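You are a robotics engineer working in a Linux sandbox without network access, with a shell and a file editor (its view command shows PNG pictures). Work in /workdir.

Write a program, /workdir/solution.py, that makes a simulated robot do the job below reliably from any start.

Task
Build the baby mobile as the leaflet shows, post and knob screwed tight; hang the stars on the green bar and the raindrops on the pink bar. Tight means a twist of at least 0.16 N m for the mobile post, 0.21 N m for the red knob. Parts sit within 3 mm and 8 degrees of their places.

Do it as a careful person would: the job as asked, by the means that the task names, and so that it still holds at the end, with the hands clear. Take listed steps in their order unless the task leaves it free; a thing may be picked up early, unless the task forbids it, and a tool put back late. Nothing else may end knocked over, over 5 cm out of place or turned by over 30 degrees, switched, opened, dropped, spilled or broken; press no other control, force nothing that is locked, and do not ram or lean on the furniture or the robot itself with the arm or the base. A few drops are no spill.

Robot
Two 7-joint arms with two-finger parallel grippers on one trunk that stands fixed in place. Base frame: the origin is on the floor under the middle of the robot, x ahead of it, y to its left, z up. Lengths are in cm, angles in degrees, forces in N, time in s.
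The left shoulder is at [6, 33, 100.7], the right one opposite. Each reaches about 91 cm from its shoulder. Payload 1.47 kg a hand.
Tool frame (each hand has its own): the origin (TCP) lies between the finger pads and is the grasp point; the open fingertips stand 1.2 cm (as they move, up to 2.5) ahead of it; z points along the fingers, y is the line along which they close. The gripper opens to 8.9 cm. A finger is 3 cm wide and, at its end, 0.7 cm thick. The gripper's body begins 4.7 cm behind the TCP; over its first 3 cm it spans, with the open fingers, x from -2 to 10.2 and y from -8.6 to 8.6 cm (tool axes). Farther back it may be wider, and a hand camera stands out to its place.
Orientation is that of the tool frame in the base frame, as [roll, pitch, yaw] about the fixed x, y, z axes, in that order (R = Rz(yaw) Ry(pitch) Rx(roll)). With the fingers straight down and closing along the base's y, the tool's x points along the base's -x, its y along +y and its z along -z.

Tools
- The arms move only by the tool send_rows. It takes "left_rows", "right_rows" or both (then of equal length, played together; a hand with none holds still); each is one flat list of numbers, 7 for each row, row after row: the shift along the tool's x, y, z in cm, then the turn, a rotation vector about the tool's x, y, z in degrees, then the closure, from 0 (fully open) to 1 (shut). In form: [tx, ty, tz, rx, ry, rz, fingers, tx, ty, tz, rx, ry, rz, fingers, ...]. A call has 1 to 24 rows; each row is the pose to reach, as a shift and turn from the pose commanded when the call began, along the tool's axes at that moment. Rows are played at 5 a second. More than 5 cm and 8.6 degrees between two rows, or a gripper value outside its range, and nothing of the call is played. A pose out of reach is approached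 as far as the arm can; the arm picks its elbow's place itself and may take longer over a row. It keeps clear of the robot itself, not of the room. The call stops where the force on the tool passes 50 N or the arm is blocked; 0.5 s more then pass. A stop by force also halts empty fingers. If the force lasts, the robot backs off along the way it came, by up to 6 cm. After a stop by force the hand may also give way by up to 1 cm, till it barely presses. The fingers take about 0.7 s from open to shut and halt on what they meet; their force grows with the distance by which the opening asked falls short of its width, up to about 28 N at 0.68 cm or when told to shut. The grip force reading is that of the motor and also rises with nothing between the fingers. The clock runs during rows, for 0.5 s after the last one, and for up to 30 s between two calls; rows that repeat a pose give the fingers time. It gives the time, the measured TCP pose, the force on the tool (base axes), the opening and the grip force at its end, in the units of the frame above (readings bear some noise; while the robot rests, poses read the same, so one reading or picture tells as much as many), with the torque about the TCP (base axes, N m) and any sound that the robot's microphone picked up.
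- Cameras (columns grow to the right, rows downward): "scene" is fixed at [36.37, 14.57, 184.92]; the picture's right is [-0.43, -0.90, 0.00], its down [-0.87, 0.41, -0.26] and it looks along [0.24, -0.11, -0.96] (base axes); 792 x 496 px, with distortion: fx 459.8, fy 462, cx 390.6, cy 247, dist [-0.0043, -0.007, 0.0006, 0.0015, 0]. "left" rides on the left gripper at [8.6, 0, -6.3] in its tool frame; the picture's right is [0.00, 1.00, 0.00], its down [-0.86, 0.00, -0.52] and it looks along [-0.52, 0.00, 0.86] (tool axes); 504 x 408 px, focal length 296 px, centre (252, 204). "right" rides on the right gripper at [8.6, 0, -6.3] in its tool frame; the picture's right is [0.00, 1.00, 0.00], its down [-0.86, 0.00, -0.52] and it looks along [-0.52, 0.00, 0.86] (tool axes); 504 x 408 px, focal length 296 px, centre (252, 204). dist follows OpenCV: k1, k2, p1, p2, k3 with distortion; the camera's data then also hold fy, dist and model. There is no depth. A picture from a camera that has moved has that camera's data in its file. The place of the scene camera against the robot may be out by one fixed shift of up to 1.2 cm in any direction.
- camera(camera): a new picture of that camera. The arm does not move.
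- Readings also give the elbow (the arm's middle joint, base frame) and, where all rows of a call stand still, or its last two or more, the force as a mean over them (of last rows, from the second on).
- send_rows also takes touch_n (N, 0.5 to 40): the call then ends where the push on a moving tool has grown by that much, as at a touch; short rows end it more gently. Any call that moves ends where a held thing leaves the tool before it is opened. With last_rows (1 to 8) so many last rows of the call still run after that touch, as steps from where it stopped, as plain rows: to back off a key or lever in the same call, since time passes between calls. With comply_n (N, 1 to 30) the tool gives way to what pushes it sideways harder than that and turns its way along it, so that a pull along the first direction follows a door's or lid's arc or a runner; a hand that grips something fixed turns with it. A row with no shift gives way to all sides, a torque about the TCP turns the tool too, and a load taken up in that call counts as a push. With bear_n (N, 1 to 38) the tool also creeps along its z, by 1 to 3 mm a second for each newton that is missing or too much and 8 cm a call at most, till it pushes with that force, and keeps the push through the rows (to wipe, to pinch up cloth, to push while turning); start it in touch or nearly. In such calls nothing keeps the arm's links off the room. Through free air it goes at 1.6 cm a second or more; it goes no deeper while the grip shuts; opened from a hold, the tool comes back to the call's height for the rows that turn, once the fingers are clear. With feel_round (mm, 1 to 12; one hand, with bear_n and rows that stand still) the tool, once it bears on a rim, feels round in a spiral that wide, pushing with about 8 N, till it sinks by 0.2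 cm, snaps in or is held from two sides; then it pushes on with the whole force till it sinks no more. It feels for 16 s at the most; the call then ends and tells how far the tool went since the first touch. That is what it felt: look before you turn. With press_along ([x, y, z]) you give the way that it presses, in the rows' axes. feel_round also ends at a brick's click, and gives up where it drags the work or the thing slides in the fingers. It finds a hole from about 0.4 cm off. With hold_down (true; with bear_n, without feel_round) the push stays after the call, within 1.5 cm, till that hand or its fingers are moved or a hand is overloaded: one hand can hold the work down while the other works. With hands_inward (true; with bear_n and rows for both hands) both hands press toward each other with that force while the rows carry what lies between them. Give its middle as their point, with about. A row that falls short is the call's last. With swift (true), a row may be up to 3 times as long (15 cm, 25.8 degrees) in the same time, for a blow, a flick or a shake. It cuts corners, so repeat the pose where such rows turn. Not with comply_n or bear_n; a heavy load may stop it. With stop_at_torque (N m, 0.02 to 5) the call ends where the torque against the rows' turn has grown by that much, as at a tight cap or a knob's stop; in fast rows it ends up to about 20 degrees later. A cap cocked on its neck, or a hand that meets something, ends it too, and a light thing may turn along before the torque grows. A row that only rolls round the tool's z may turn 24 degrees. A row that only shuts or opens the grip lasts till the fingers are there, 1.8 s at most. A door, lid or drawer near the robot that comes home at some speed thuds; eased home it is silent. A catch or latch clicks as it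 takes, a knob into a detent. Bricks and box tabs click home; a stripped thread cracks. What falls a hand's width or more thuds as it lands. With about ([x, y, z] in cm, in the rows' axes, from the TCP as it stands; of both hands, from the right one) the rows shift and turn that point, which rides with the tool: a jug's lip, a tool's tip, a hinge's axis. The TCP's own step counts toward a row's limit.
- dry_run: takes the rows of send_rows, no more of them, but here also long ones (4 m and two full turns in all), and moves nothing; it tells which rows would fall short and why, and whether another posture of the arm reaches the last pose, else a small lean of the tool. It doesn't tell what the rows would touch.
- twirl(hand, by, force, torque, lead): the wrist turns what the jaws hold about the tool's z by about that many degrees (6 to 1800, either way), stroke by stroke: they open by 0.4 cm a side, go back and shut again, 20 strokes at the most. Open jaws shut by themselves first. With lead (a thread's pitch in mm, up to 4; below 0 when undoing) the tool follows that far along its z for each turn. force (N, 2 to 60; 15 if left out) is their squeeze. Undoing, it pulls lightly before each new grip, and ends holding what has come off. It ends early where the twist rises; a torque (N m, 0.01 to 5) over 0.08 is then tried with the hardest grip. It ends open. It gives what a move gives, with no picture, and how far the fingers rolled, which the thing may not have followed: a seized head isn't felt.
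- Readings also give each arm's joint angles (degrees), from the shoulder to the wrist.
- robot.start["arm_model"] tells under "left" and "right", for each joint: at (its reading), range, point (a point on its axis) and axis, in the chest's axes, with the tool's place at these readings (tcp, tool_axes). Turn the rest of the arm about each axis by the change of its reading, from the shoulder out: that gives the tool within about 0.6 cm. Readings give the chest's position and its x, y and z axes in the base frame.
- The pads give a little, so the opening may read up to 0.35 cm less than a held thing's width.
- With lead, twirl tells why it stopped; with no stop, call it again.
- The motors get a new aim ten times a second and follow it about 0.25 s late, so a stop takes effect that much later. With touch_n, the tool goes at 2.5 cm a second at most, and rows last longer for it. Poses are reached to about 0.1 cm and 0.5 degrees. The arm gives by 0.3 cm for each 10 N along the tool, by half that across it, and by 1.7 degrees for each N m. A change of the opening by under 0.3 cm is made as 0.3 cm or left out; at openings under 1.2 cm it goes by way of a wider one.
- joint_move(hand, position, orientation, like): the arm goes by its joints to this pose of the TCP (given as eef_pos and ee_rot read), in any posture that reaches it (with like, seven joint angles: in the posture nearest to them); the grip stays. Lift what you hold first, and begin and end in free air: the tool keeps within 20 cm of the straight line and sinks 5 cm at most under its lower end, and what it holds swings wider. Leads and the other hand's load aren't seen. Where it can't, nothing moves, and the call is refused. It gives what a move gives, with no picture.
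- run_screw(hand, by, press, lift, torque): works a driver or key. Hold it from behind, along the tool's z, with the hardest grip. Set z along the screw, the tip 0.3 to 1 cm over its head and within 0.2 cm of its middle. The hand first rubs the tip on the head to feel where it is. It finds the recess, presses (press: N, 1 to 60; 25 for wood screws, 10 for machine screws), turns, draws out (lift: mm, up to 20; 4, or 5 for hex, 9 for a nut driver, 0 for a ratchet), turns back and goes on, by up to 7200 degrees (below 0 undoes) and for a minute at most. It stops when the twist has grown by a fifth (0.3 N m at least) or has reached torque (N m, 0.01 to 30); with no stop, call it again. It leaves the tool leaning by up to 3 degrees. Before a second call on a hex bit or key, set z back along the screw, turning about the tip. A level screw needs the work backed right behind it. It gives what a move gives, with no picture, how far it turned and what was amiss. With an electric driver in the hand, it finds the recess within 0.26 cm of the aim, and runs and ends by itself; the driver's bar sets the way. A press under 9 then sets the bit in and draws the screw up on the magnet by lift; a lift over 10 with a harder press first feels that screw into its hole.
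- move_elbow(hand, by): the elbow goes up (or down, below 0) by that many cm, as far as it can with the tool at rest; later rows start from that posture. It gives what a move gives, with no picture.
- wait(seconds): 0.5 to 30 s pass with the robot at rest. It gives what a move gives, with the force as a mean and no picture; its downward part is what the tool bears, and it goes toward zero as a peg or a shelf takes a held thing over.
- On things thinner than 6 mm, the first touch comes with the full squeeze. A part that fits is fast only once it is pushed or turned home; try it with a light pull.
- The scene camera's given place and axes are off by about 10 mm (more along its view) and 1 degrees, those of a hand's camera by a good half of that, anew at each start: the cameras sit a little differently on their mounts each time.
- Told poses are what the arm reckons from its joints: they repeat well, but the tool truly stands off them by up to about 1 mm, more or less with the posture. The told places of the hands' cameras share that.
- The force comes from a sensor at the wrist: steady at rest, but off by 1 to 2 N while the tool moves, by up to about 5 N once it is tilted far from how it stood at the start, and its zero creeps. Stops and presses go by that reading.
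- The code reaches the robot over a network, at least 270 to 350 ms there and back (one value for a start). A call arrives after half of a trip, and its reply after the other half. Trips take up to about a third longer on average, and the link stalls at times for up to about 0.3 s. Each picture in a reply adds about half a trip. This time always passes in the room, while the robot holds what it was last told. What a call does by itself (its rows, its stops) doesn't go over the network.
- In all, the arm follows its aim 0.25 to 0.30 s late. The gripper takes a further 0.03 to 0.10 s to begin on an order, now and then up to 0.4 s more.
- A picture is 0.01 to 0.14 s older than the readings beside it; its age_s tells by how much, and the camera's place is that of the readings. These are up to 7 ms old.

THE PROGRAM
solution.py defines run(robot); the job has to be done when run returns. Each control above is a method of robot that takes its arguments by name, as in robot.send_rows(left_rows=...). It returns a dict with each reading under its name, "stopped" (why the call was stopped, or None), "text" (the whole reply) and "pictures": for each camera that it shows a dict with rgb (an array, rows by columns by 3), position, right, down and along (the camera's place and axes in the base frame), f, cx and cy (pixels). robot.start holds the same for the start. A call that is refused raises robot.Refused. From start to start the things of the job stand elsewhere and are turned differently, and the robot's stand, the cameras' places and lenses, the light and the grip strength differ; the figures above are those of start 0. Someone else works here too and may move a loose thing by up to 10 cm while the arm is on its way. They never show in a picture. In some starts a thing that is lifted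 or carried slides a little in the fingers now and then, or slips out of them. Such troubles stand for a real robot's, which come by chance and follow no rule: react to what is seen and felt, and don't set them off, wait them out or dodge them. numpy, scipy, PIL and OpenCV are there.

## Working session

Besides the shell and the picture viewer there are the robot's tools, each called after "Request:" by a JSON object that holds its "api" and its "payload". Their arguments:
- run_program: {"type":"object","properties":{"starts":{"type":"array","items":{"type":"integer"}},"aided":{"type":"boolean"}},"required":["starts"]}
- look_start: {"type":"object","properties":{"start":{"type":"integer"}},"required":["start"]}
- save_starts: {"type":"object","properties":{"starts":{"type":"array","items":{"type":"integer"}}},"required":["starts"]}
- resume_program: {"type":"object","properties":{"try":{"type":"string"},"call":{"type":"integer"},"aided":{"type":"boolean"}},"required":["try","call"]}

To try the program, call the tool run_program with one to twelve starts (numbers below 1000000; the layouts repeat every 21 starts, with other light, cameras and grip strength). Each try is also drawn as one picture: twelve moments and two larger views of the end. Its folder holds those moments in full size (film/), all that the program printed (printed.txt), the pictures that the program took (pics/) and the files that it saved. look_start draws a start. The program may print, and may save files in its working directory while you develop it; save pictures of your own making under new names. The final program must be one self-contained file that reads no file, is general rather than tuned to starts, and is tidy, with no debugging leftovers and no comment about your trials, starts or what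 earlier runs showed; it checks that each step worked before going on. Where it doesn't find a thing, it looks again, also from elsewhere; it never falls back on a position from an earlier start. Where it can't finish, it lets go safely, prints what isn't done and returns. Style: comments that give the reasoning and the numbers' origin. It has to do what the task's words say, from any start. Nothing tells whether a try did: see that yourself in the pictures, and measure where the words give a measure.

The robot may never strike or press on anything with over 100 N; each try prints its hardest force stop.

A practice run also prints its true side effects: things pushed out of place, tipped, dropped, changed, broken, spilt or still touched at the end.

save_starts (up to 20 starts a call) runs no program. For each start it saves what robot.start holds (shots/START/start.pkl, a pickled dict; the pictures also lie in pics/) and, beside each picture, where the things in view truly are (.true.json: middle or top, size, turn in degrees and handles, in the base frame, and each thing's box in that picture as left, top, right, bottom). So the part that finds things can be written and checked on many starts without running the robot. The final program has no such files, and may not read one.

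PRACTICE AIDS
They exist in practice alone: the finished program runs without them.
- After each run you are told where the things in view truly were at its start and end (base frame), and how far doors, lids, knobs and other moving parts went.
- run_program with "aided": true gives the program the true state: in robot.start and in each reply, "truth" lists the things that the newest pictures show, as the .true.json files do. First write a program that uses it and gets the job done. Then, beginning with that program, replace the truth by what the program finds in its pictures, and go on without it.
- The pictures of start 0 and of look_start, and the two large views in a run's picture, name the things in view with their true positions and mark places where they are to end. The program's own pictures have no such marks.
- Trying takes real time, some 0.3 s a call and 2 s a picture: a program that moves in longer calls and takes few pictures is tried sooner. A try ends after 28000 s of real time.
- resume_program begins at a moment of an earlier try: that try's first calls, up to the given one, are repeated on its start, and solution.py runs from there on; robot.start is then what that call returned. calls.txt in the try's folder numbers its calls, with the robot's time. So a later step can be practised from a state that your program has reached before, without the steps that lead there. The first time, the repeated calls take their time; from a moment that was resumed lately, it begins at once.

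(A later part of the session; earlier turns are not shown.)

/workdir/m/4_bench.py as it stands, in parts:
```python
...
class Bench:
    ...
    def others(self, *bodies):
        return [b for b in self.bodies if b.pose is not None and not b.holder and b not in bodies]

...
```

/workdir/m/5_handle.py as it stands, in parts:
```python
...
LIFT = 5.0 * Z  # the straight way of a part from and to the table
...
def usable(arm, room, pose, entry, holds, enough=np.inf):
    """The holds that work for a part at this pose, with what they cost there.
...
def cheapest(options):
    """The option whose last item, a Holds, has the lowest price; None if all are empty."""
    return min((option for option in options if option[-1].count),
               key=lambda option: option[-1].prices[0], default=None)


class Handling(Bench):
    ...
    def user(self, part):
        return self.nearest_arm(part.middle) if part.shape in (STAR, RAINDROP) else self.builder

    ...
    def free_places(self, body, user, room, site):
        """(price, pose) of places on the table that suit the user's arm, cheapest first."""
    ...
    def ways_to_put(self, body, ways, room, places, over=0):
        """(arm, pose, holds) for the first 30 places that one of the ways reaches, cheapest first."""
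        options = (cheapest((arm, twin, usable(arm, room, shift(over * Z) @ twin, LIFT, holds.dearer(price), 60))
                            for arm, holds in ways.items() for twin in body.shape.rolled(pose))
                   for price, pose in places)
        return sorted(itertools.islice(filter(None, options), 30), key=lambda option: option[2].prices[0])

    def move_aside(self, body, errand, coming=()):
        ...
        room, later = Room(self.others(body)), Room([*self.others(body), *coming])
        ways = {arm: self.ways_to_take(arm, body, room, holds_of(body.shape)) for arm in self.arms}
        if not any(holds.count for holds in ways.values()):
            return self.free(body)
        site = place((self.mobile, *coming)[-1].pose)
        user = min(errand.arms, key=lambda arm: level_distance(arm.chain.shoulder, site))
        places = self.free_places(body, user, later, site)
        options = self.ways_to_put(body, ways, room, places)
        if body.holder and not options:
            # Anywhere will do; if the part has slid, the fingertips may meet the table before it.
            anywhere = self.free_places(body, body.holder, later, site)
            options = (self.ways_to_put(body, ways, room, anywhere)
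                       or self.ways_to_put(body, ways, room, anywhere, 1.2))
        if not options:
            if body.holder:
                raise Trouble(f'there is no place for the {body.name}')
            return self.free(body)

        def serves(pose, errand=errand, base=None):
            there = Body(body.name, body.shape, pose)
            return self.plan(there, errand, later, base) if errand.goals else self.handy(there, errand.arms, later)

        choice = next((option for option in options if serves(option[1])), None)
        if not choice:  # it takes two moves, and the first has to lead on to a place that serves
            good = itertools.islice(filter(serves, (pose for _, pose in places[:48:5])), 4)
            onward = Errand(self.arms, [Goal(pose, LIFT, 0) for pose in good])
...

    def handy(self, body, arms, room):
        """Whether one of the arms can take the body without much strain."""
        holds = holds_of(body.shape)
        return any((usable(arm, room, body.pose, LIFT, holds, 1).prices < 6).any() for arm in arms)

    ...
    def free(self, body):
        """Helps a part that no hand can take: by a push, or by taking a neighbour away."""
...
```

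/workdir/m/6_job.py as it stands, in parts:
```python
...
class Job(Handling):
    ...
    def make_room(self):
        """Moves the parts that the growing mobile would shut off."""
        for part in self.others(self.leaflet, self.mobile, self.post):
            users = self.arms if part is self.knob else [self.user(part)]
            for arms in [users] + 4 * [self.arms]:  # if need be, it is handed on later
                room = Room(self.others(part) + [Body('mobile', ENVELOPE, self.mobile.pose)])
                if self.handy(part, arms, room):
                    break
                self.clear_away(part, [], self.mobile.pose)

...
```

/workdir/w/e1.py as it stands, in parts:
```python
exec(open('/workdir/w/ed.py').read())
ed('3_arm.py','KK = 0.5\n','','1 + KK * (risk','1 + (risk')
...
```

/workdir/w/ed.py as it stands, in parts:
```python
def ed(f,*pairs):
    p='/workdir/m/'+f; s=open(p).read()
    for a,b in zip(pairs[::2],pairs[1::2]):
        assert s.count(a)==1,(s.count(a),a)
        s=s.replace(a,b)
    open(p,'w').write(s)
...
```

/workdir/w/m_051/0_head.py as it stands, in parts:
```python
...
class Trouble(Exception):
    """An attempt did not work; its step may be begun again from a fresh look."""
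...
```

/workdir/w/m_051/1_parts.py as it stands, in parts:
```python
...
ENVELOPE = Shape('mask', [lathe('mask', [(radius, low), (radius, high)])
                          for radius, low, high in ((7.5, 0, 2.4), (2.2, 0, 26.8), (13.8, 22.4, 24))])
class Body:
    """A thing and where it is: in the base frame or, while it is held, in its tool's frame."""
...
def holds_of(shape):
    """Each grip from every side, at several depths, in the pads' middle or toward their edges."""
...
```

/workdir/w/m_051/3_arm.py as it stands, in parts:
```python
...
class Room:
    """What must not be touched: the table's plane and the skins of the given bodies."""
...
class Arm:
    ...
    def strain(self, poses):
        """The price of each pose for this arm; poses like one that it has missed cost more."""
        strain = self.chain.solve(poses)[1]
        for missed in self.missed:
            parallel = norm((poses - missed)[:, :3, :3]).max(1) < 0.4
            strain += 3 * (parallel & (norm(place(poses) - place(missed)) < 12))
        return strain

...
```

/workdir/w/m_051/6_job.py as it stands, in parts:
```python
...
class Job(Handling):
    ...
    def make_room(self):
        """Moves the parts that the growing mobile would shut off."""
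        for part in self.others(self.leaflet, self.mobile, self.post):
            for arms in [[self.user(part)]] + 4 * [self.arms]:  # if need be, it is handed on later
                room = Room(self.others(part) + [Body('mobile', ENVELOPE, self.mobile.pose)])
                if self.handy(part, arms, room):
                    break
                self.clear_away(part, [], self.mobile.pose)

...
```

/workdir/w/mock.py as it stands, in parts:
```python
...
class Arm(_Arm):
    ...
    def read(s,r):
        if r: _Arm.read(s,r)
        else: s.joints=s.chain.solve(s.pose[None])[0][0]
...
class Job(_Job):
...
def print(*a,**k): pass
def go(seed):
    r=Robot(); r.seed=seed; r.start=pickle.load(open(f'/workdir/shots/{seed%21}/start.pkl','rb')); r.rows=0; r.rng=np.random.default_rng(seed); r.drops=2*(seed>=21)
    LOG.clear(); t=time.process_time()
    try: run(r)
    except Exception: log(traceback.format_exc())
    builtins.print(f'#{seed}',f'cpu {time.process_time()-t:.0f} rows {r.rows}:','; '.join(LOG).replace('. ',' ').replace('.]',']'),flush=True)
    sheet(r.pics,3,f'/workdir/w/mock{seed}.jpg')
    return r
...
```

```bash
cd /workdir; cat w/mock.py; cat mk.sh; cat m/9_dev.py
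```

```text
# belief-only simulation of the planner: python w/mock.py seed...   (seed%21 = layout; seed>=21: perturbed + drops)
import sys,glob,pickle,os,json,time,types,traceback
exec(open('/workdir/w/lay.py').read())
LOG=[]
def log(*a): LOG.append(' '.join(map(str,a)))
def fit(bodies,slacks,views,others=(),reaches=(),camera=None): return [Fit(b.at(b.pose),100,0,0) for b in bodies]
_Arm=Arm
class Arm(_Arm):
    def rest(s): pass
    def look(s): return types.SimpleNamespace(camera=s.camera,tool=s.pose)
    def send(s,poses,**o):
        poses=np.array(poses); J=s.chain.follow(poses,s.joints); s.robot.rows+=len(poses)
        if J is None:
            j,st=s.chain.solve(poses[-1:])
            log('  !follow',s.side,np.round(place(poses[-1]),1),np.round(s.joints),st,[f.name for f in traceback.extract_stack()[-5:-1]])
            if st[0]==np.inf: return None
            J=j
        s.pose,s.joints=poses[-1],J[-1]
        if s.closure<1: s.gap=OPEN*(1-s.closure)
        job=s.robot.job
        if s.held and s.held is not job.mobile and len(poses)>8 and s.robot.drops and s.robot.rng.random()<0.04 and 'touch_n' not in o:
            s.robot.drops-=1; lost=s.unload(); s.gap=0
            where=place(poses[s.robot.rng.integers(len(poses))]); scatter(job,lost,where,4,s.robot.rng,True); lost.sure=False
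            log('  DROP',lost.name,np.round(lost.middle),lost.shape.rest_of(lost.pose)); raise Trouble('slipped')
    def feel(s,goal,step=0.2,force=3.0):
        if step==0.12 and s.held: s.send(straight(s.pose,shift(2.5*Z)@goal,1,2),touch_n=1); return True
        s.send(straight(s.pose,goal,1,2),touch_n=1); return False
    def grip(s,w): s.closure=1.0; s.gap=w; return True
    def park(s): s.pose=s.parking; s.joints=s.chain.solve(s.pose[None])[0][0]; s.parked=True
    def read(s,r):
        if r: _Arm.read(s,r)
        else: s.joints=s.chain.solve(s.pose[None])[0][0]
def scatter(job,b,where,r,rng,anyrest):
    room=Room(job.others(b))
    for k in range(3000):
        p=where*(X+Y)+TABLE*Z+rng.normal(size=3)*(X+Y)*(r*(1+k/100))
        rest=b.shape.rests[rng.integers(len(b.shape.rests)) if anyrest else b.shape.rest_of(b.pose)]
        if b.shape is POST: rest=POST.rests[1]
        if b.shape in (STAR,RAINDROP): rest=b.shape.rests[0]
        pose=shift(p)@turn(rng.uniform(0,360)*Z)@rest
        c=carry(pose,b.shape.centre[None])[0]
        inside=any(o.shape.distance(carry(inverse(o.pose),c[None]))[0]<0 for o in job.others(b))
        if room.body_gap(pose[None],b.shape,False)[0]>0.4 and not inside and job.off_table(p)<(-8 if b.shape is FOOT else -2) and min(level_distance(p,a.chain.shoulder) for a in job.arms)<82 and carry(inverse(job.leaflet.pose),p[None])[0,1]<-2: b.pose=pose; return
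class Robot:
    class Refused(Exception): pass
    def move_elbow(s,**k): return None
_Job=Job
class Job(_Job):
    def survey(s):
        r=s.robot; r.job=s
        for a in s.arms: a.park(); a.fingers(OPEN)
        P=pickle.load(open(f'/workdir/w/lay{r.seed%21}.pkl','rb'))
        for b in s.bodies:
            k=[n for n,p in P].index({'green bar':'green','pink bar':'pink','raindrop':'drop'}.get(b.name,b.name)); b.pose=P.pop(k)[1]; b.sure=True
        pic=r.start['pictures']['scene']; base=carry(s.leaflet.pose,np.array([(x,y,0) for x in(-19,19) for y in(2,17)]))
        s.table=table_sides(View(pic,Camera(pic)),np.vstack([base,*(b.middle for b in s.bodies[1:])]))
        if len(s.table)>200: s.table=np.array([[-1,0,51.],[1,0,-123],[0,1,-64],[0,-1,-66]])
        if r.seed>=21:
            for k in r.rng.choice(10,3,replace=False)+1: scatter(s,s.bodies[k],s.bodies[k].middle,5,r.rng,False)
        r.pics=[top(s.others(),str(r.seed),2.4)]
    def refresh(s,*a): pass
    def scene(s): return None
    def sight(s,b,v): b.sure=True
    def sought(s,b,*a): return Fit(b.at(b.pose),100,0,0)
    def perched(s,*a): return []
    def turned(s,pose,*a): return Fit(s.mobile.at(pose),100,0,0)
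    def lower(s,arm,part,seat,home=0.3): arm.line(s.over_seat(part,seat,0))
    def stroke(s,part,*a): s.builder.send(s.builder.pose@turns(Z,range(20,281,20))); return 280,1.0
    def review(s): pass
    def attempt(s,step,*a):
        def f(*a):
            t=time.process_time()
            try: step(*a)
            except Trouble as e: log('  TROUBLE',step.__name__,e,[f.name for f in traceback.extract_tb(e.__traceback__)][2:]); raise
            finally:
                if time.process_time()-t>25: log('  slow',step.__name__,round(time.process_time()-t))
        ok=_Job.attempt(s,f,*a)
        if step.__name__=='make_room' or not ok: s.robot.pics.append(top(s.others(),'' if ok else 'FAIL',2.4))
        return ok
    def set_down(s,arm,pose): b=arm.held; _Job.set_down(s,arm,pose); log('aside',b.name,arm.side[0],np.round(b.middle[:2]),b.shape.rest_of(pose))
    def turn_over(s,b): _Job.turn_over(s,b); log('over',np.round(b.middle[:2]),round(heading(b.pose[:3,0])))
    def push(s,b,*a): log('push',b.name,np.round(b.middle[:2])); _Job.push(s,b,*a)
    def slide_foot(s,lane): _Job.slide_foot(s,lane); log('foot',np.round(s.mobile.middle[:2]))
    def move_mobile(s,a,w=0*X): log('turn',round(a),np.round(w[:2]) if w.any() else ''); p=s.mobile.pose; _Job.move_mobile(s,a,w); s.mobile.pose=shift(w)@p@turn(-a*Z)
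    def give_up(s): log('FAILED')
import builtins
def print(*a,**k): pass
def go(seed):
    r=Robot(); r.seed=seed; r.start=pickle.load(open(f'/workdir/shots/{seed%21}/start.pkl','rb')); r.rows=0; r.rng=np.random.default_rng(seed); r.drops=2*(seed>=21)
    LOG.clear(); t=time.process_time()
    try: run(r)
    except Exception: log(traceback.format_exc())
    builtins.print(f'#{seed}',f'cpu {time.process_time()-t:.0f} rows {r.rows}:','; '.join(LOG).replace('. ',' ').replace('.]',']'),flush=True)
    sheet(r.pics,3,f'/workdir/w/mock{seed}.jpg')
    return r
if __name__=='__main__' and 'mock' in sys.argv[0]:
    for s in sys.argv[1:]: go(int(s))
#!/bin/bash
# mk.sh [final]
cd /workdir
if [ "$1" = final ]; then cat m/[0-8]*.py > solution.py; else cat m/[0-9]*.py > solution.py; fi
OMP_NUM_THREADS=1 python -c "import solution" && wc -l solution.py


# ================================================================ DEVELOPMENT HOOKS
import pickle as _pk, os as _os, time as _time, traceback as _tb, json as _json, inspect as _insp
np.set_printoptions(precision=2, suppress=True, linewidth=200)
_S = dict(n=0, t=0.0, truth={}, job=None, depth=0)
_CFG = _json.load(open('/workdir/w/cfg.json'))
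import builtins as _bi
def print(*a, **k):
    with open('log.txt', 'a') as f: _bi.print(*a, file=f)
def _log(*a): print(f"[{_S['n']} {_S['t']:.0f}s]", *a)
class _Robot:
    def __init__(s, r):
        s._r, s.start, s.Refused = r, r.start, r.Refused; s._note(r.start)
    def _note(s, rep):
        _S['t'] = rep.get('t', _S['t']) or _S['t']; _S['last'] = rep
        if rep.get('truth'): _S['truth'] = rep['truth']
    def __getattr__(s, name):
        f = getattr(s._r, name)
        def g(**k):
            _S['n'] += 1
            try: rep = f(**k)
            except s.Refused as e:
                _log('REFUSED', name, str(e)[:200]); raise
            s._note(rep)
            snd = [l for l in rep.get('text', '').split('\n') if 'sound' in l.lower() or 'heard' in l.lower()]
            if snd: _log('   SOUND', snd)
            odd = [l for l in rep.get('text', '').split('\n') if l and not l.startswith(('t:', 'left_', 'right_', 'chest', 'left joints', 'right joints', 'stopped', 'truth', 'heard')) and name not in ('camera', 'move_elbow')]
            if odd: _log('   TEXT', name, str(odd)[:400])
            return rep
        return g
def _p(pose):
    r = Rotation.from_matrix(pose[:3, :3]).as_euler('xyz', degrees=True)
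    return f"{place(pose)} {np.round(r, 1)}"
def _truth(body):
    key = {'foot': 'foot', 'green bar': 'green', 'pink bar': 'pink'}.get(body.name, body.name)
    T = [t for t in (_S['truth'] or []) if key in t['name']]
    if not T or body.pose is None: return ''
    pose = body.holder.pose @ body.pose if body.holder else body.pose
    c = carry(pose, (FOOT if key == 'foot' else body.shape).centre[None])[0]
    t = min(T, key=lambda t: norm(np.array(t['centre']) - c))
    return f"err {c - np.array(t['centre'])} tyaw {t['yaw']} ttilt {t.get('tilt')}"
def _wrap(cls, name, before=None, after=None):
    f = getattr(cls, name)
    def g(self, *a, **k):
        if before: before(self, *a, **k)
        t0 = _time.process_time()
        r = f(self, *a, **k)
        if after: after(self, r, *a, **k)
        if _time.process_time() - t0 > 8 and name in ('plan', 'route', 'sought', 'choose_ornament', 'check_grip'): _log('   slow', name, round(_time.process_time() - t0))
        return r
    setattr(cls, name, g)
def _nm(a): return ' '.join(x.name if isinstance(x, Body) else x.side if isinstance(x, Arm) else f'{x:.2f}' if isinstance(x, (int, float)) else '' for x in a)
def _bel(self, r, body, result, sure=True):
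    if result is None: _log('  believe', body.name, 'None')
    elif sure or not r or _CFG.get('verbose'): _log('  believe', body.name, r, f'sup {result.support:.2f} n {result.good:.0f}', _p(result.body.pose), 'held' if body.holder else '', _truth(result.body))
_wrap(Bench, 'believe', after=_bel)
for _n in 'find take clear_away move_aside set_down turn_over push slide_foot bring lower start_post start_knob tighten move_mobile withdraw give_up'.split():
    _wrap(Job, _n, before=lambda self, *a, _n=_n, **k: _log(_n, _nm(a)))
_wrap(Job, 'sight_mobile', after=lambda self, r, v: _log('  mobile', _p(self.mobile.pose), _truth(self.mobile)))
_wrap(Job, 'misfit', after=lambda self, r, part, seat, *a: _log('  misfit', part.name, None if r is None else _p(r), _truth(part.at(self.mobile.pose @ seat))))
_wrap(Job, 'choose_ornament', after=lambda self, r, *a: _log('  choose', r[0].name, r[0].middle, r[1]))
_wrap(Job, 'fetch', after=lambda self, r, body, e: _log('  fetched', r[0].side, 'goal tool', _p(self.over_seat(body, r[1].seat, 0)), 'in hand', _p(body.pose)))
for _n in ('plan', 'sought'): _wrap(Job, _n)
_wrap(Job, 'check_grip', after=lambda self, r, arm, v: _log('  in hand', _p(arm.held.pose), 'first', _p(arm.first_seen), _truth(arm.held)))
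cv2.setNumThreads(1)
_wrap(Arm, 'route', after=lambda self, r, goal, *a: r is None and _log('  no route', _p(goal)))
_wrap(Arm, 'grip', after=lambda self, r, w: _log('  grip', self.side, r, f'{self.gap:.2f}/{w}', _S['last'].get(self.side + '_finger_force'), _p(self.pose), 'F', self.force))
def _snd(self, r, poses, **o):
    if r or 'bear_n' in o:
        h = ''
        if self.held and self.held.shape in PLACES: h = f"h={_S['job'].height_over(self.held, PLACES[self.held.shape][0]):.2f}"
        _log('  send', {k: v for k, v in o.items() if k != 'press_along'}, (r or '')[:50], _p(self.pose), 'F', self.force, 'T', self.torque, h)
_wrap(Arm, 'send', after=_snd)
def _look(self, v):
    if _CFG.get('views'): _dump((v, [b.at(b.pose) for b in _S['job'].bodies if b.pose is not None]), f"view_{_S['n']}.pkl")
    if _S['truth']: _json.dump(_S['truth'], open(f"truth_{_S['n']}.json", 'w'))
_wrap(Arm, 'look', after=_look)
def _named():
    return {k: v for k, v in globals().items() if isinstance(v, (Shape, type)) and getattr(v, '__module__', None) in (Shape.__module__, None) or isinstance(v, Shape)}
class _P(_pk.Pickler):
    def persistent_id(s, o):
        if isinstance(o, _Robot): return 'ROBOT'
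        if any(o is f for f in FINGERS): return 'F%d' % [o is f for f in FINGERS].index(True)
        return s.names.get(id(o))
def _dump(o, name):
    with open(name, 'wb') as f:
        p = _P(f); p.names = {id(v): k for k, v in _named().items()}; p.dump(o)
def _load(name, robot=None):
    class U(_pk.Unpickler):
        def persistent_load(s, k): return robot if k == 'ROBOT' else FINGERS[int(k[1])] if k in ('F0', 'F1') else globals()[k]
    return U(open(name, 'rb')).load()
_attempt = Job.attempt
def _att(self, step, *a):
    _S['job'] = self; _S['step'] = _S.get('step', -1) + 1
    if _S['step'] < _S.get('from', 0): return True
    if _S['step'] > _CFG.get('until', 99): raise SystemExit
    def logged(*a):
        _dump((self, _S['step']), f"state_{_S['n']}.pkl"); _log('=== STEP', _S['step'], step.__name__, _nm(a))
        try: return step(*a)
        except (ValueError, IndexError): _log('TROUBLE BUG', _tb.format_exc()); raise
        except Trouble as e: _log('TROUBLE', e, '<', ' < '.join(f.name for f in _tb.extract_tb(e.__traceback__)[::-1] if f.name not in ('g', 'logged'))); raise
    return _attempt(self, logged, *a)
Job.attempt = _att
_run, _Job = run, Job
def run(robot):
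    global Job
    robot = _Robot(robot)
    if _CFG.get('resume') and robot.start.get('t', 0) > 1:
        import glob as _g
        best = None
        for f in _CFG['resume']:
            job, step = _load(f, robot)
            d = sum(norm(place(a.pose) - robot.start[a.side + '_eef_pos']) for a in job.arms)
            if best is None or d < best[0]: best = d, job, step, f
        _, job, _S['from'], f = best
        _S['n'] = int(f.split('_')[-1][:-4]); print('resumed', f, best[0])
        for a, b in zip(job.arms, job.arms[::-1]): a.read(robot.start); a.chain.neighbour = b.chain.shoulder
        if _CFG.get('exp'):
            _S['job'] = job
            try: exec(open(_CFG['exp']).read(), dict(globals(), job=job, robot=robot))
            except Exception: print(_tb.format_exc())
            return
        class Job(_Job):
            def __new__(cls, r):
                globals()['Job'] = _Job
                return job
    try: _run(robot)
    except SystemExit: pass
    except Exception: print(_tb.format_exc()); _bi.print(_tb.format_exc()[-600:])
    _log('END cpu', round(_time.process_time()))
```

```bash
cd /workdir; grep -n "ENVELOPE" m/*.py | head; grep -n "ENVELOPE =" -B3 -A6 m/1_parts.py; cat > w/dk.py <<'E'
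import sys
sys.argv=['x']
exec(open('/workdir/w/mock.py').read())
_h=Job.handy
def h(s,body,arms,room):
    r=_h(s,body,arms,room)
    if body.name=='knob' and body is s.knob:
        builtins.print('handy',np.round(body.middle),np.round(s.mobile.middle),[(a.side,np.round(usable(a,room,body.pose,LIFT,holds_of(body.shape)).prices[:5],1),usable(a,room,body.pose,LIFT,holds_of(body.shape)).count) for a in arms],r)
    return r
Job.handy=h
_w=Job.ways_to_take
def w(s,arm,body,room,holds):
    r=_w(s,arm,body,room,holds)
    if body is s.knob: builtins.print('ways',arm.side,np.round(body.middle),holds.count,r.count,np.round(r.prices[:4],1))
    return r
Job.ways_to_take=w
ATTEMPTS=2
go(9)
E
OMP_NUM_THREADS=1 timeout 500 python w/dk.py
```

```text
m/1_parts.py:174:ENVELOPE = Shape('mask', [lathe('mask', [(radius, low), (radius, high)])
m/5_handle.py:395:        self.move_aside(part, Errand([self.user(part)]), [*lane, Body('mobile', ENVELOPE, site)])
m/6_job.py:76:                room = Room(self.others(part) + [Body('mobile', ENVELOPE, self.mobile.pose)])
171-          PINK: [shift(23.2 * Z) @ turn(90 * Z)], KNOB: [shift(25.4 * Z)],
172-          STAR: HUNG[:2], RAINDROP: HUNG[2:]}
173-# The room that the mobile takes up, whichever way its bars point.
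174:ENVELOPE = Shape('mask', [lathe('mask', [(radius, low), (radius, high)])
175-                          for radius, low, high in ((7.5, 0, 2.4), (2.2, 0, 26.8), (13.8, 22.4, 24))])
176-
177-
178-class Body:
179-    """A thing and where it is: in the base frame or, while it is held, in its tool's frame."""
180-
handy [84. -0. 75.] [60.  5. 76.] [('left', array([], dtype=float64), 0), ('right', array([4.9, 4.9, 4.9]), 3)] True
ways left [84. -0. 75.] 2016 0 []
ways right [84. -0. 75.] 2016 0 []
ways left [84. -0. 75.] 7488 0 []
ways right [84. -0. 75.] 7488 3 [4.9 4.9 4.9]
ways left [84. -0. 75.] 2016 0 []
ways right [84. -0. 75.] 2016 0 []
ways left [84. -0. 75.] 7488 0 []
ways right [84. -0. 75.] 7488 3 [4.9 4.9 4.9]
#9 cpu 55 rows 398: foot [60  5]; aside post l [60 55] 0;   TROUBLE screw the knob is out of reach ['start_knob', 'fetch', 'move_aside', 'free', 'free'];   TROUBLE screw the knob is out of reach ['start_knob', 'fetch', 'move_aside', 'free', 'free']; FAILED
```

```bash
cd /workdir; cat > w/e9.py <<'E'
exec(open('/workdir/w/ed.py').read())
ed('6_job.py','''            users = self.arms if part is self.knob else [self.user(part)]
            for arms in [users] + 4 * [self.arms]:  # if need be, it is handed on later
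                room = Room(self.others(part) + [Body('mobile', ENVELOPE, self.mobile.pose)])
                if self.handy(part, arms, room):
                    break
''','''            for arms in [[self.user(part)]] + 4 * [self.arms]:  # if need be, it is handed on later
                room = Room(self.others(part) + [Body('mobile', ENVELOPE, self.mobile.pose)])
                if self.handy(part, arms, room) or part is self.knob and self.handy(part, self.arms, room, from_above):
                    break
''')
ed('5_handle.py','''    def handy(self, body, arms, room):
        """Whether one of the arms can take the body without much strain."""
        holds = holds_of(body.shape)
''','''    def handy(self, body, arms, room, suitable=lambda holds: holds):
        """Whether one of the arms can take the body without much strain."""
        holds = suitable(holds_of(body.shape))
''','''        if body.holder and not options:
            # Anywhere will do; if the part has slid, the fingertips may meet the table before it.
            anywhere = self.free_places(body, body.holder, later, site)
            options = (self.ways_to_put(body, ways, room, anywhere)
                       or self.ways_to_put(body, ways, room, anywhere, 1.2))
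        if not options:
            if body.holder:
                raise Trouble(f'there is no place for the {body.name}')
            return self.free(body)
''','''        if not options:  # any place will do that suits the hand which can take it
            anywhere = self.free_places(body, cheapest(ways.items())[0], later, site)
            options = self.ways_to_put(body, ways, room, anywhere)
            if body.holder and not options:  # if it has slid, the fingertips may meet the table first
                options = self.ways_to_put(body, ways, room, anywhere, 1.2)
        if not options:
            if body.holder:
                raise Trouble(f'there is no place for the {body.name}')
            return self.free(body)
''')
E
python w/e9.py; ./mk.sh; export OMP_NUM_THREADS=1; (python w/mock.py 9 10 0 1 2 3 4 5 6 7 8 > w/a.txt 2>&1 &) ; (python w/mock.py 13 15 11 12 14 16 17 18 19 20 > w/b.txt 2>&1 &); sleep 420; cat w/a.txt w/b.txt
```

```text
2549 solution.py
#9 cpu 107 rows 1294: foot [60  5]; aside knob l [68 30] 0; aside post l [60 55] 0; turn 60 ;   slow hang 28; turn 90 ; turn 90 ; turn 90 
#10 cpu 90 rows 1263: aside star l [50 70] 0; aside raindrop l [40 70] 0; aside post l [55 60] 0; turn 90 ; turn 90 ; turn 90 ; turn 90 
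#0 cpu 83 rows 1380: aside knob l [72 35] 0; aside post l [62 48] 0; turn 30 ; turn 105 ; turn 105 ; turn 60 ; turn 105 ; turn 105 
#1 cpu 86 rows 1214: aside post l [62 55] 0; turn 90 ;   slow hang 32; turn 60 ; turn 105 ; turn 105 
#13 cpu 77 rows 1576: aside green bar l [62 32] 0; aside pink bar l [62 40] 0; foot [59  3]; aside knob l [72 25] 0; aside post r [62 25] 0; turn 30 ; turn 105 ; turn 105 ; turn 60 ; turn 105 ; turn 105 
#15 cpu 99 rows 1474: foot [61  6]; aside pink bar l [65 38] 0; aside drum l [72 35] 0; aside post l [72 45] 0; turn 60 ; turn 90 ; turn 90 ; turn 90 ; turn 90 ; turn 90 
#11 cpu 78 rows 1498: aside green bar l [60 45] 0; foot [57 -1]; aside post l [60 52] 1; aside post l [60 52] 0; turn 30 ; turn 105 ; turn 105 ; turn 60 ; turn 105 ; turn 105 
#12 cpu 87 rows 1488: aside green bar l [62 45] 0; aside pink bar l [62 52] 0; foot [64 15]; aside post l [62 35] 0; turn 30 ; turn 90 ; turn 90 ; turn 90 ; turn 90 ; turn 90 
#14 cpu 70 rows 1496: aside green bar l [62 28] 0; aside post l [62 35] 0; foot [58  1]; aside pink bar l [65 42] 0; aside drum r [62 20] 0; turn 105 ; turn 105 ; turn 60 ; turn 105 ; turn 105 
```

```bash
cd /workdir; cat m/0_head.py m/1_parts.py
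```

```text
"""Builds the baby mobile: foot, post, drum, green bar, pink bar, knob, stars, raindrops.

Every part has a solid model. Its outline is fitted to the edges in the pictures, on the table,
in the fingers and on the mobile. A small planner chooses arm, grip and path from those poses.
Each step looks, acts and checks; one that did not work is begun again from a fresh look.

Units are cm, degrees, N and N m. A pose is a 4 x 4 matrix; most functions also take stacks.
"""
import contextlib
import copy
import functools
import itertools
from collections import namedtuple

import cv2
import numpy as np
from scipy.spatial import ConvexHull, cKDTree
from scipy.spatial.transform import Rotation

TABLE = 74.0  # height of the table top
X, Y, Z = np.eye(3)


class Trouble(Exception):
    """An attempt did not work; its step may be begun again from a fresh look."""


# ---------------------------------------------------------------- geometry

def norm(v):
    return np.linalg.norm(v, axis=-1)


def unit(v):
    return v / np.maximum(norm(v), 1e-9)[..., None]


def ramp(value, zero, one):
    return np.clip((value - zero) / (one - zero), 0, 1)


def wrap(angle, period=360):
    return (angle + period / 2) % period - period / 2


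def shift(offset):
    offset = np.asarray(offset, float)
    pose = np.tile(np.eye(4), offset.shape[:-1] + (1, 1))
    pose[..., :3, 3] = offset
    return pose


def turn(rotation_vector):
    vector = np.asarray(rotation_vector, float)
    pose = shift(np.zeros_like(vector))
    pose[..., :3, :3] = Rotation.from_rotvec(vector, degrees=True).as_matrix()
    return pose


def turns(axis, angles):
    return turn(np.outer(angles, axis))


def swing(pose, point, rotation_vector):
    """The pose after a turn about a point, both in the outer frame."""
    return shift(point) @ turn(rotation_vector) @ shift(-point) @ pose


def frame(z, x, origin=(0, 0, 0)):
    z = unit(np.asarray(z, float))
    y = unit(np.cross(z, x))
    pose = shift(origin)
    pose[:3, :3] = np.column_stack([np.cross(y, z), y, z])
    return pose


def place(pose):
    return pose[..., :3, 3]


def rotation_vector(pose):
    return Rotation.from_matrix(pose[..., :3, :3]).as_rotvec(degrees=True)


def carry(pose, points):
    """Points of the pose's own frame, in the outer frame."""
    return points @ np.swapaxes(pose[..., :3, :3], -1, -2) + place(pose)[..., None, :]


def heading(v):
    return np.degrees(np.arctan2(v[..., 1], v[..., 0]))


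def toward(angle):
    return np.array([np.cos(np.radians(angle)), np.sin(np.radians(angle)), 0])


def angle_between(a, b):
    return np.degrees(np.arccos(np.clip(np.sum(unit(a) * unit(b), -1), -1, 1)))


def thin(points, cell):
    """Indices of one point for each grid cell."""
    return np.unique(np.floor(points / cell).astype(int), axis=0, return_index=True)[1]


def grid(reach, cell):
    """Points of a level square grid round the origin."""
    steps = np.arange(-reach, reach, cell)
    return np.stack(np.meshgrid(steps, steps, [0.0]), -1).reshape(-1, 3)


def level_distance(a, b):
    return norm((a - b)[..., :2])


inverse = np.linalg.inv


def alike(a, b, distance, angle):
    return norm(place(a) - place(b)) < distance and norm(rotation_vector(a @ inverse(b))) < angle


# ---------------------------------------------------------------- solid models

class Piece:
    """A convex solid of one colour, with sample points along its edges and on its faces."""

    def __init__(self, colour, corners):
        corners = np.asarray(corners, float)
        hull = ConvexHull(corners)
        self.colour, self.corners = colour, corners
        self.centre = corners.mean(0)
        self.radius = norm(corners - self.centre).max()
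        self.planes = hull.equations[thin(hull.equations + 5e-5, 1e-4)]
        edges, skin = [], []
        for i, (triangle, neighbours) in enumerate(zip(hull.simplices, hull.neighbors)):
            for k, j in enumerate(neighbours):
                if i < j and hull.equations[i, :3] @ hull.equations[j, :3] < 0.99999:
                    a, b = corners[np.delete(triangle, k)]
                    count = int(norm(b - a) / 0.25) + 1
                    rest = np.r_[unit(b - a), self.centre, hull.equations[i], hull.equations[j]]
                    points = a + np.outer((np.arange(count) + 0.5) / count, b - a)
                    edges.append(np.c_[points, np.tile(rest, (count, 1))])
            a, b, c = corners[triangle]
            u, v = np.meshgrid(*(np.linspace(0, 1, int(norm(side) / 0.5) + 2)
                                 for side in (b - a, c - a)))
            inside = u + v <= 1
            skin.append(a + np.outer(u[inside], b - a) + np.outer(v[inside], c - a))
        self.edges = np.vstack(edges)  # point, direction, piece's centre, the two faces' planes
        self.skin = np.vstack(skin)


def box(colour, xs, ys, zs):
    return Piece(colour, list(itertools.product(xs, ys, zs)))


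def lathe(colour, profile, axis=Z, sides=24):
    """A round piece from (radius, position along the axis) pairs."""
    spokes = carry(turns(axis, np.arange(sides) * 360 / sides), Y[None])[:, 0]
    return Piece(colour, np.vstack([r * spokes + h * axis for r, h in profile]))


def hole(radius, height):
    """The mouth of a hole, drawn as a thin disc on its face."""
    return lathe('hole', [(radius, height - 0.01), (radius, height + 0.01)])


# A place to grip: the pads close along the axis, and the fingertips reach past the point by an
# overlap between least and most. The planner prefers grips of low cost.
Grip = namedtuple('Grip', 'point axis width least most cost')
SAME, SPINS = np.eye(4)[None], turns(Z, range(0, 360, 15))


class Shape:
    """A kind of part.

    rests: turns that lay it on a stable side, those that suit the job better first.
    twins: turns that leave it as it was.
    """

    def __init__(self, colour, pieces, rests=SAME, twins=SAME, grips=()):
        self.colour, self.pieces, self.twins, self.grips = colour, pieces, twins, grips
        self.corners = np.vstack([p.corners for p in pieces])
        self.centre = (self.corners.min(0) + self.corners.max(0)) / 2
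        self.radius = norm(self.corners - self.centre).max()
        self.edges = np.vstack([p.edges for p in pieces])
        self.edge_colours = np.concatenate([[p.colour] * len(p.edges) for p in pieces])
        skin = np.vstack([p.skin for p in pieces])
        self.skin = skin[thin(skin, 0.5)]
        rests = np.array(rests) @ shift(-self.centre)
        self.rests = shift(np.outer(-carry(rests, self.corners)[..., 2].min(1), Z)) @ rests

    def distance(self, points):
        """How far the points are outside it: exact off its faces, a little short off its edges."""
        return np.min([(points @ p.planes[:, :3].T + p.planes[:, 3]).max(-1) for p in self.pieces], 0)

    def plus(self, other, pose, colour=None):
        """This shape with another one added to it."""
        added = [Piece(colour or p.colour, carry(pose, p.corners)) for p in other.pieces]
        return Shape(self.colour, self.pieces + added)

    def rolled(self, pose):
        """The pose, and those that look the same but have another side up, about 30 degrees apart."""
        poses = pose @ self.twins
        return poses[thin(poses[:, 2, :3] + 0.25, 0.5)]

    def rest_of(self, pose):
        """The number of the rest that is nearest to this pose."""
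        ups = (pose @ self.twins)[:, 2, :3]
        return int((ups @ self.rests[:, 2, :3].T).max(0).argmax())


def cross_bar(colour, notch):
    """A bar along x; its half-depth notch is on top (notch = 1) or underneath (-1)."""
    def block(xs, zs):  # with its long edges rounded
        return Piece(colour, [*itertools.product(xs, (-1.2, 1.2), np.multiply(zs, 0.88)),
                              *itertools.product(xs, (-1.12, 1.12), zs)])

    pieces = [block((-1.225, 1.225), (0, -0.8 * notch)), hole(0.55, 0), hole(0.55, -0.8 * notch)]
    bead = [(0.43, 12.53), (0.7, 12.88), (0.71, 13.36), (0.3, 13.8)]
    for end in (-1, 1):
        pieces += [block((1.225 * end, 10 * end), (-0.8, 0.8)), lathe('wood', bead, X * end, 12),
                   lathe('wood', [(0.43, 10), (0.43, 12.6)], X * end, 12)]
    # 3.4 cm off the middle the fingers clear the other bar and leave the hole in view.
    grips = [Grip(X * x, axis, width, -0.1, 0.9, x / 3 - 1) for x in (3.4, 5.8, 8.3)
             for axis, width in ((Y, 2.4), (Z, 1.6))]
    return Shape(colour, pieces, turns(X, (0, 90, 180)), turns(Z, (0, 180)), grips)


def ornament(colour, polygons, middle, edge_rests, body_grips=()):
    """An ornament cut from 1.6 cm board: its ring round the z axis, its body toward -x."""
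    ring = [[r * toward(b) for r in (1.15, 1.8) for b in (a, a + 15)] for a in range(0, 360, 15)]
    pieces = [Piece(colour, [corner + z * Z for corner in polygon for z in (-0.8, 0.8)])
              for polygon in ring + polygons]
    rests = [np.eye(4)] + [frame(-toward(a), Z).T for a in edge_rests]
    grips = [Grip(0 * X, toward(90 + a), 3.6, -0.1, 0.9, abs(a) / 40) for a in range(-45, 46, 15)]
    grips += [Grip(middle, Z, 1.6, 0, 1.2, 1), *body_grips]
    return Shape(colour, pieces, rests, turns(X, (0, 180)), grips)


def star():
    middle = -4.17 * X
    arm = ((0, 0), (1.6, -36), (2.78, -3.5), (2.78, 3.5), (1.6, 36))
    arms = [[middle + r * toward(a + b) for r, b in arm] for a in range(0, 360, 72)]
    # Its points are farther apart than a pad is wide, so the body's edge gives no firm grip.
    return ornament('yellow', arms, middle, (180, 108))


def raindrop():
    middle = -5.45 * X
    outline = [middle + 2.3 * toward(a) for a in range(60, 301, 10)]
    outline += [-1.65 * X + y * Y for y in (-0.5, 0.5)]
    grips = [Grip(middle, toward(90 + a), 4.6, -0.1, 0.9, 0.8) for a in (-15, 0, 15)]
    return ornament('blue', [outline], middle, (82,), grips)


# Outer sizes are those of the parts; the inner ones were measured in close pictures of them.
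FOOT = Shape('wood', [lathe('wood', [(7.5, 0), (7.52, 2.0), (7.2, 2.4)], sides=64),
                      lathe('steel', [(0.4, 2.4), (0.4, 3.7)], sides=12)],
             twins=SPINS, grips=[Grip(3.2 * Z, Y, 0.8, -0.25, 0.55, 0)])
# Lying, the post rests on its base and the end of its shaft. From above, the fingers only reach
# the shaft's last centimetre before the stud meets the palm.
POST = Shape('wood', [lathe('wood', [(2.2, 0), (2.2, 1.7), (1.25, 3.0)], sides=32),
                      lathe('wood', [(1.25, 3.0), (1.25, 17.0)]),
                      lathe('wood', [(0.5, 17.0), (0.5, 21.5)], sides=16),
                      lathe('steel', [(0.37, 21.5), (0.37, 22.8)], sides=12)],
             turns(Y, (0, 93.5)), SPINS,
             [Grip(Z * h, Y, 2.5, 0.35, 1.2, abs(h - 9) / 8) for h in (4.6, 7, 9.5, 12, 14.5)]
             + [Grip(Z * 16.45, Y, 2.5, 0.5, 0.55, 1.5), Grip(Z, Y, 4.4, 0.2, 1.2, 2)])
DRUM = Shape('white', [lathe('shade', [(2.8, -1.45), (2.8, 1.45)], sides=40),
                       *(lathe('white', [(2.8, z), (2.8, 0.98 * z)], sides=40) for z in (-1.5, 1.5)),
                       hole(0.55, 1.5), hole(0.55, -1.5)],
             turns(Y, (0, 90)), np.vstack([SPINS, turn(180 * Y) @ SPINS]),
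             [Grip(0 * Z, Y, 5.6, -0.3, 0.9, 0)])
# The knob also lies still on either of its two bevels.
KNOB = Shape('red', [lathe('red', [(1.06, -1.4), (1.6, -0.82), (1.6, 0.68), (0.89, 1.4)])],
             turns(Y, (0, 90, 180, 47, 134)), SPINS,
             [Grip(0 * Z, Y, 3.2, 0, 0.6, 0), Grip(0 * Z, Z, 2.8, 0.4, 1.0, 1)])
GREEN, PINK, STAR, RAINDROP = cross_bar('green', 1), cross_bar('pink', -1), star(), raindrop()
# The leaflet is a 42 cm sheet that leans back over its base; its lower edge is the x axis.
LEAN = np.tan(np.radians(30))
LEAFLET = Shape('paper', [Piece('paper', [(x, y + (z - 0.3) * LEAN, z) for x in (-21, 21)
                                          for y in (0, 0.1) for z in (0.3, 26.5)]),
                          box('mask', (-21, 21), (0.8, 19.3), (0, 0.1))])

# Where each part belongs in the foot's frame, from stacking their heights. The leaflet shows each
# ring midway between the bar's end and the bead; its middle hangs 0.72 cm under the peg's axis.
PLAY = 0.72
HUNG = turns(Z, (0, 180, 90, 270)) @ frame(X, Z, (11.26, 0, 23.2 - PLAY))
PLACES = {POST: [shift(2.4 * Z)], DRUM: [shift(20.9 * Z)], GREEN: [shift(23.2 * Z)],
          PINK: [shift(23.2 * Z) @ turn(90 * Z)], KNOB: [shift(25.4 * Z)],
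          STAR: HUNG[:2], RAINDROP: HUNG[2:]}
# The room that the mobile takes up, whichever way its bars point.
ENVELOPE = Shape('mask', [lathe('mask', [(radius, low), (radius, high)])
                          for radius, low, high in ((7.5, 0, 2.4), (2.2, 0, 26.8), (13.8, 22.4, 24))])


class Body:
    """A thing and where it is: in the base frame or, while it is held, in its tool's frame."""

    def __init__(self, name, shape, pose=None, holder=None):
        self.name, self.shape, self.pose, self.holder = name, shape, pose, holder
        self.sure = False  # whether a hand's camera has seen it there

    def at(self, pose):
        return Body(self.name, self.shape, pose, self.holder)

    def seen_from(self, view):
        """Its pose in the base frame at the time of that picture."""
        return view.tool @ self.pose if self.holder else self.pose

    @property
    def middle(self):
        return carry(self.pose, self.shape.centre[None])[0]

    @property
    def height(self):
        """Of its lowest point over the table."""
        return carry(self.pose, self.shape.corners)[:, 2].min() - TABLE

    def laid_flat(self):
        """As it would lie on the table, on the stable side that is nearest to its pose."""
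        ups = (self.shape.rests[:, None] @ self.shape.twins)[..., 2, :3].reshape(-1, 3) @ self.pose[:3, :3].T
        up = ups[ups[:, 2].argmax()]
        level = self.at(swing(self.pose, self.middle, unit(np.cross(up, Z)) * angle_between(up, Z)))
        return self.at(shift(-level.height * Z) @ level.pose)


# ---------------------------------------------------------------- the hand's own shape

OPEN = 8.88  # widest opening
PAD = 1.5    # half a finger's width


def fingertip(gap):
    """How far the fingertips stand ahead of the TCP: the linkage draws them back as it opens."""
    return np.interp(gap, (0, 1.3, 2.7, 4.5, 6.2, OPEN), (2.44, 2.51, 2.53, 2.39, 2.1, 1.26))


# Each finger as its camera sees it, from the pad's face and the tip; fitted to many pictures.
# Pieces of the colour 'mask' only hide things.
FINGERS = [Shape('black', [box('black', (-1.61, 1.61), (side * 0.055, side * 0.67), (-3.0, -0.44)),
                           box('black', (-1.39, 1.39), (side * -0.025, side * 0.055), (-5.5, -0.35)),
                           box('mask', (-1.3, 1.75), (side * 0.055, side * 1.0), (-6.5, -2.3)),
                           box('mask', (-1.0, 2.0), (side * 0.3, side * 4.5), (-8.0, -4.0))])
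           for side in (-1, 1)]


def hand_balls(gap):
    """Balls (x, y, z, radius) in the tool frame that fill the hand at this opening."""
    tip, balls = fingertip(gap), []
    knuckle = np.array([np.interp(gap, (1.8, OPEN), ends) for ends in ((4.6, 7.2), (-4.7, -6.8))])
    for side in (-1, 1):
        balls += [(x, side * (gap / 2 + y), tip, 0) for x in (-PAD, PAD) for y in (0, 0.7)]
        for xs, depths, r in (((-1.15, 0, 1.15), (0.35, 1.0), 0.35),
                              ((-0.85, 0.85), (1.7, 2.7, 3.7), 0.65)):
            balls += [(x, side * (gap / 2 + r), tip - d, r) for x in xs for d in depths]
        for y, z in np.linspace((gap / 2 + 1.6, tip - 5), knuckle, 3):
            balls.append((0, side * y, z, 1.5))
        balls += [(0, side * 2.8, -7.3, 2.6), (0, side * 1.6, -11.5, 3.8)]
    balls += [(0, 0, -7.3, 2.6), (-4.3, 0, -10.2, 2.5), (9.2, 0, -8.3, 2.1), (6.3, 0, -10.2, 1.5)]
    return np.array(balls + [(0, 0, z, 4.2) for z in (-16, -20, -24)])


class Holds(namedtuple('Holds', 'poses widths prices')):
    """Ways to hold a part: the tool's poses in the part's frame, and the widths between the pads."""

    def where(self, choice):
        return Holds(*(field[choice] for field in self))

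    def dearer(self, extra):
        """With these prices added: the cheapest first, and those of infinite price left out."""
        prices = self.prices + extra
        order = np.argsort(prices)[:np.isfinite(prices).sum()]
        return Holds(self.poses, self.widths, prices).where(order)

    @property
    def count(self):
        return len(self.prices)


@functools.cache
def holds_of(shape):
    """Each grip from every side, at several depths, in the pads' middle or toward their edges."""
    around = (turns(Y, range(0, 360, 15))[:, None] @ turns(Z, (0, 180))).reshape(-1, 4, 4)
    found = []
    for grip in shape.grips:
        facing = X if grip.axis @ Z else Z
        base = frame(facing, np.cross(grip.axis, facing), grip.point)
        balls = hand_balls(grip.width + 0.6)
        for overlap in np.arange(grip.most, grip.least - 0.01, -0.2):
            for aside in (0, -0.8, 0.8):
                poses = base @ around @ shift((aside, 0, overlap - fingertip(grip.width)))
                poses = poses[(shape.distance(carry(poses, balls[:, :3])) - balls[:, 3]).min(1) > 0.19]
                # A part's origin is its hole, which the camera should see.
                hidden = ramp(-place(inverse(poses))[:, 0], 1, 3)
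                prices = grip.cost + 2 * (grip.most - overlap) + 0.8 * abs(aside) + hidden
                found += [(twin @ poses, np.full(len(poses), grip.width), prices) for twin in shape.twins]
    holds = Holds(*map(np.concatenate, zip(*found)))
    return holds.where(thin(holds.poses.reshape(-1, 16) + 0.0123, 0.05))
```

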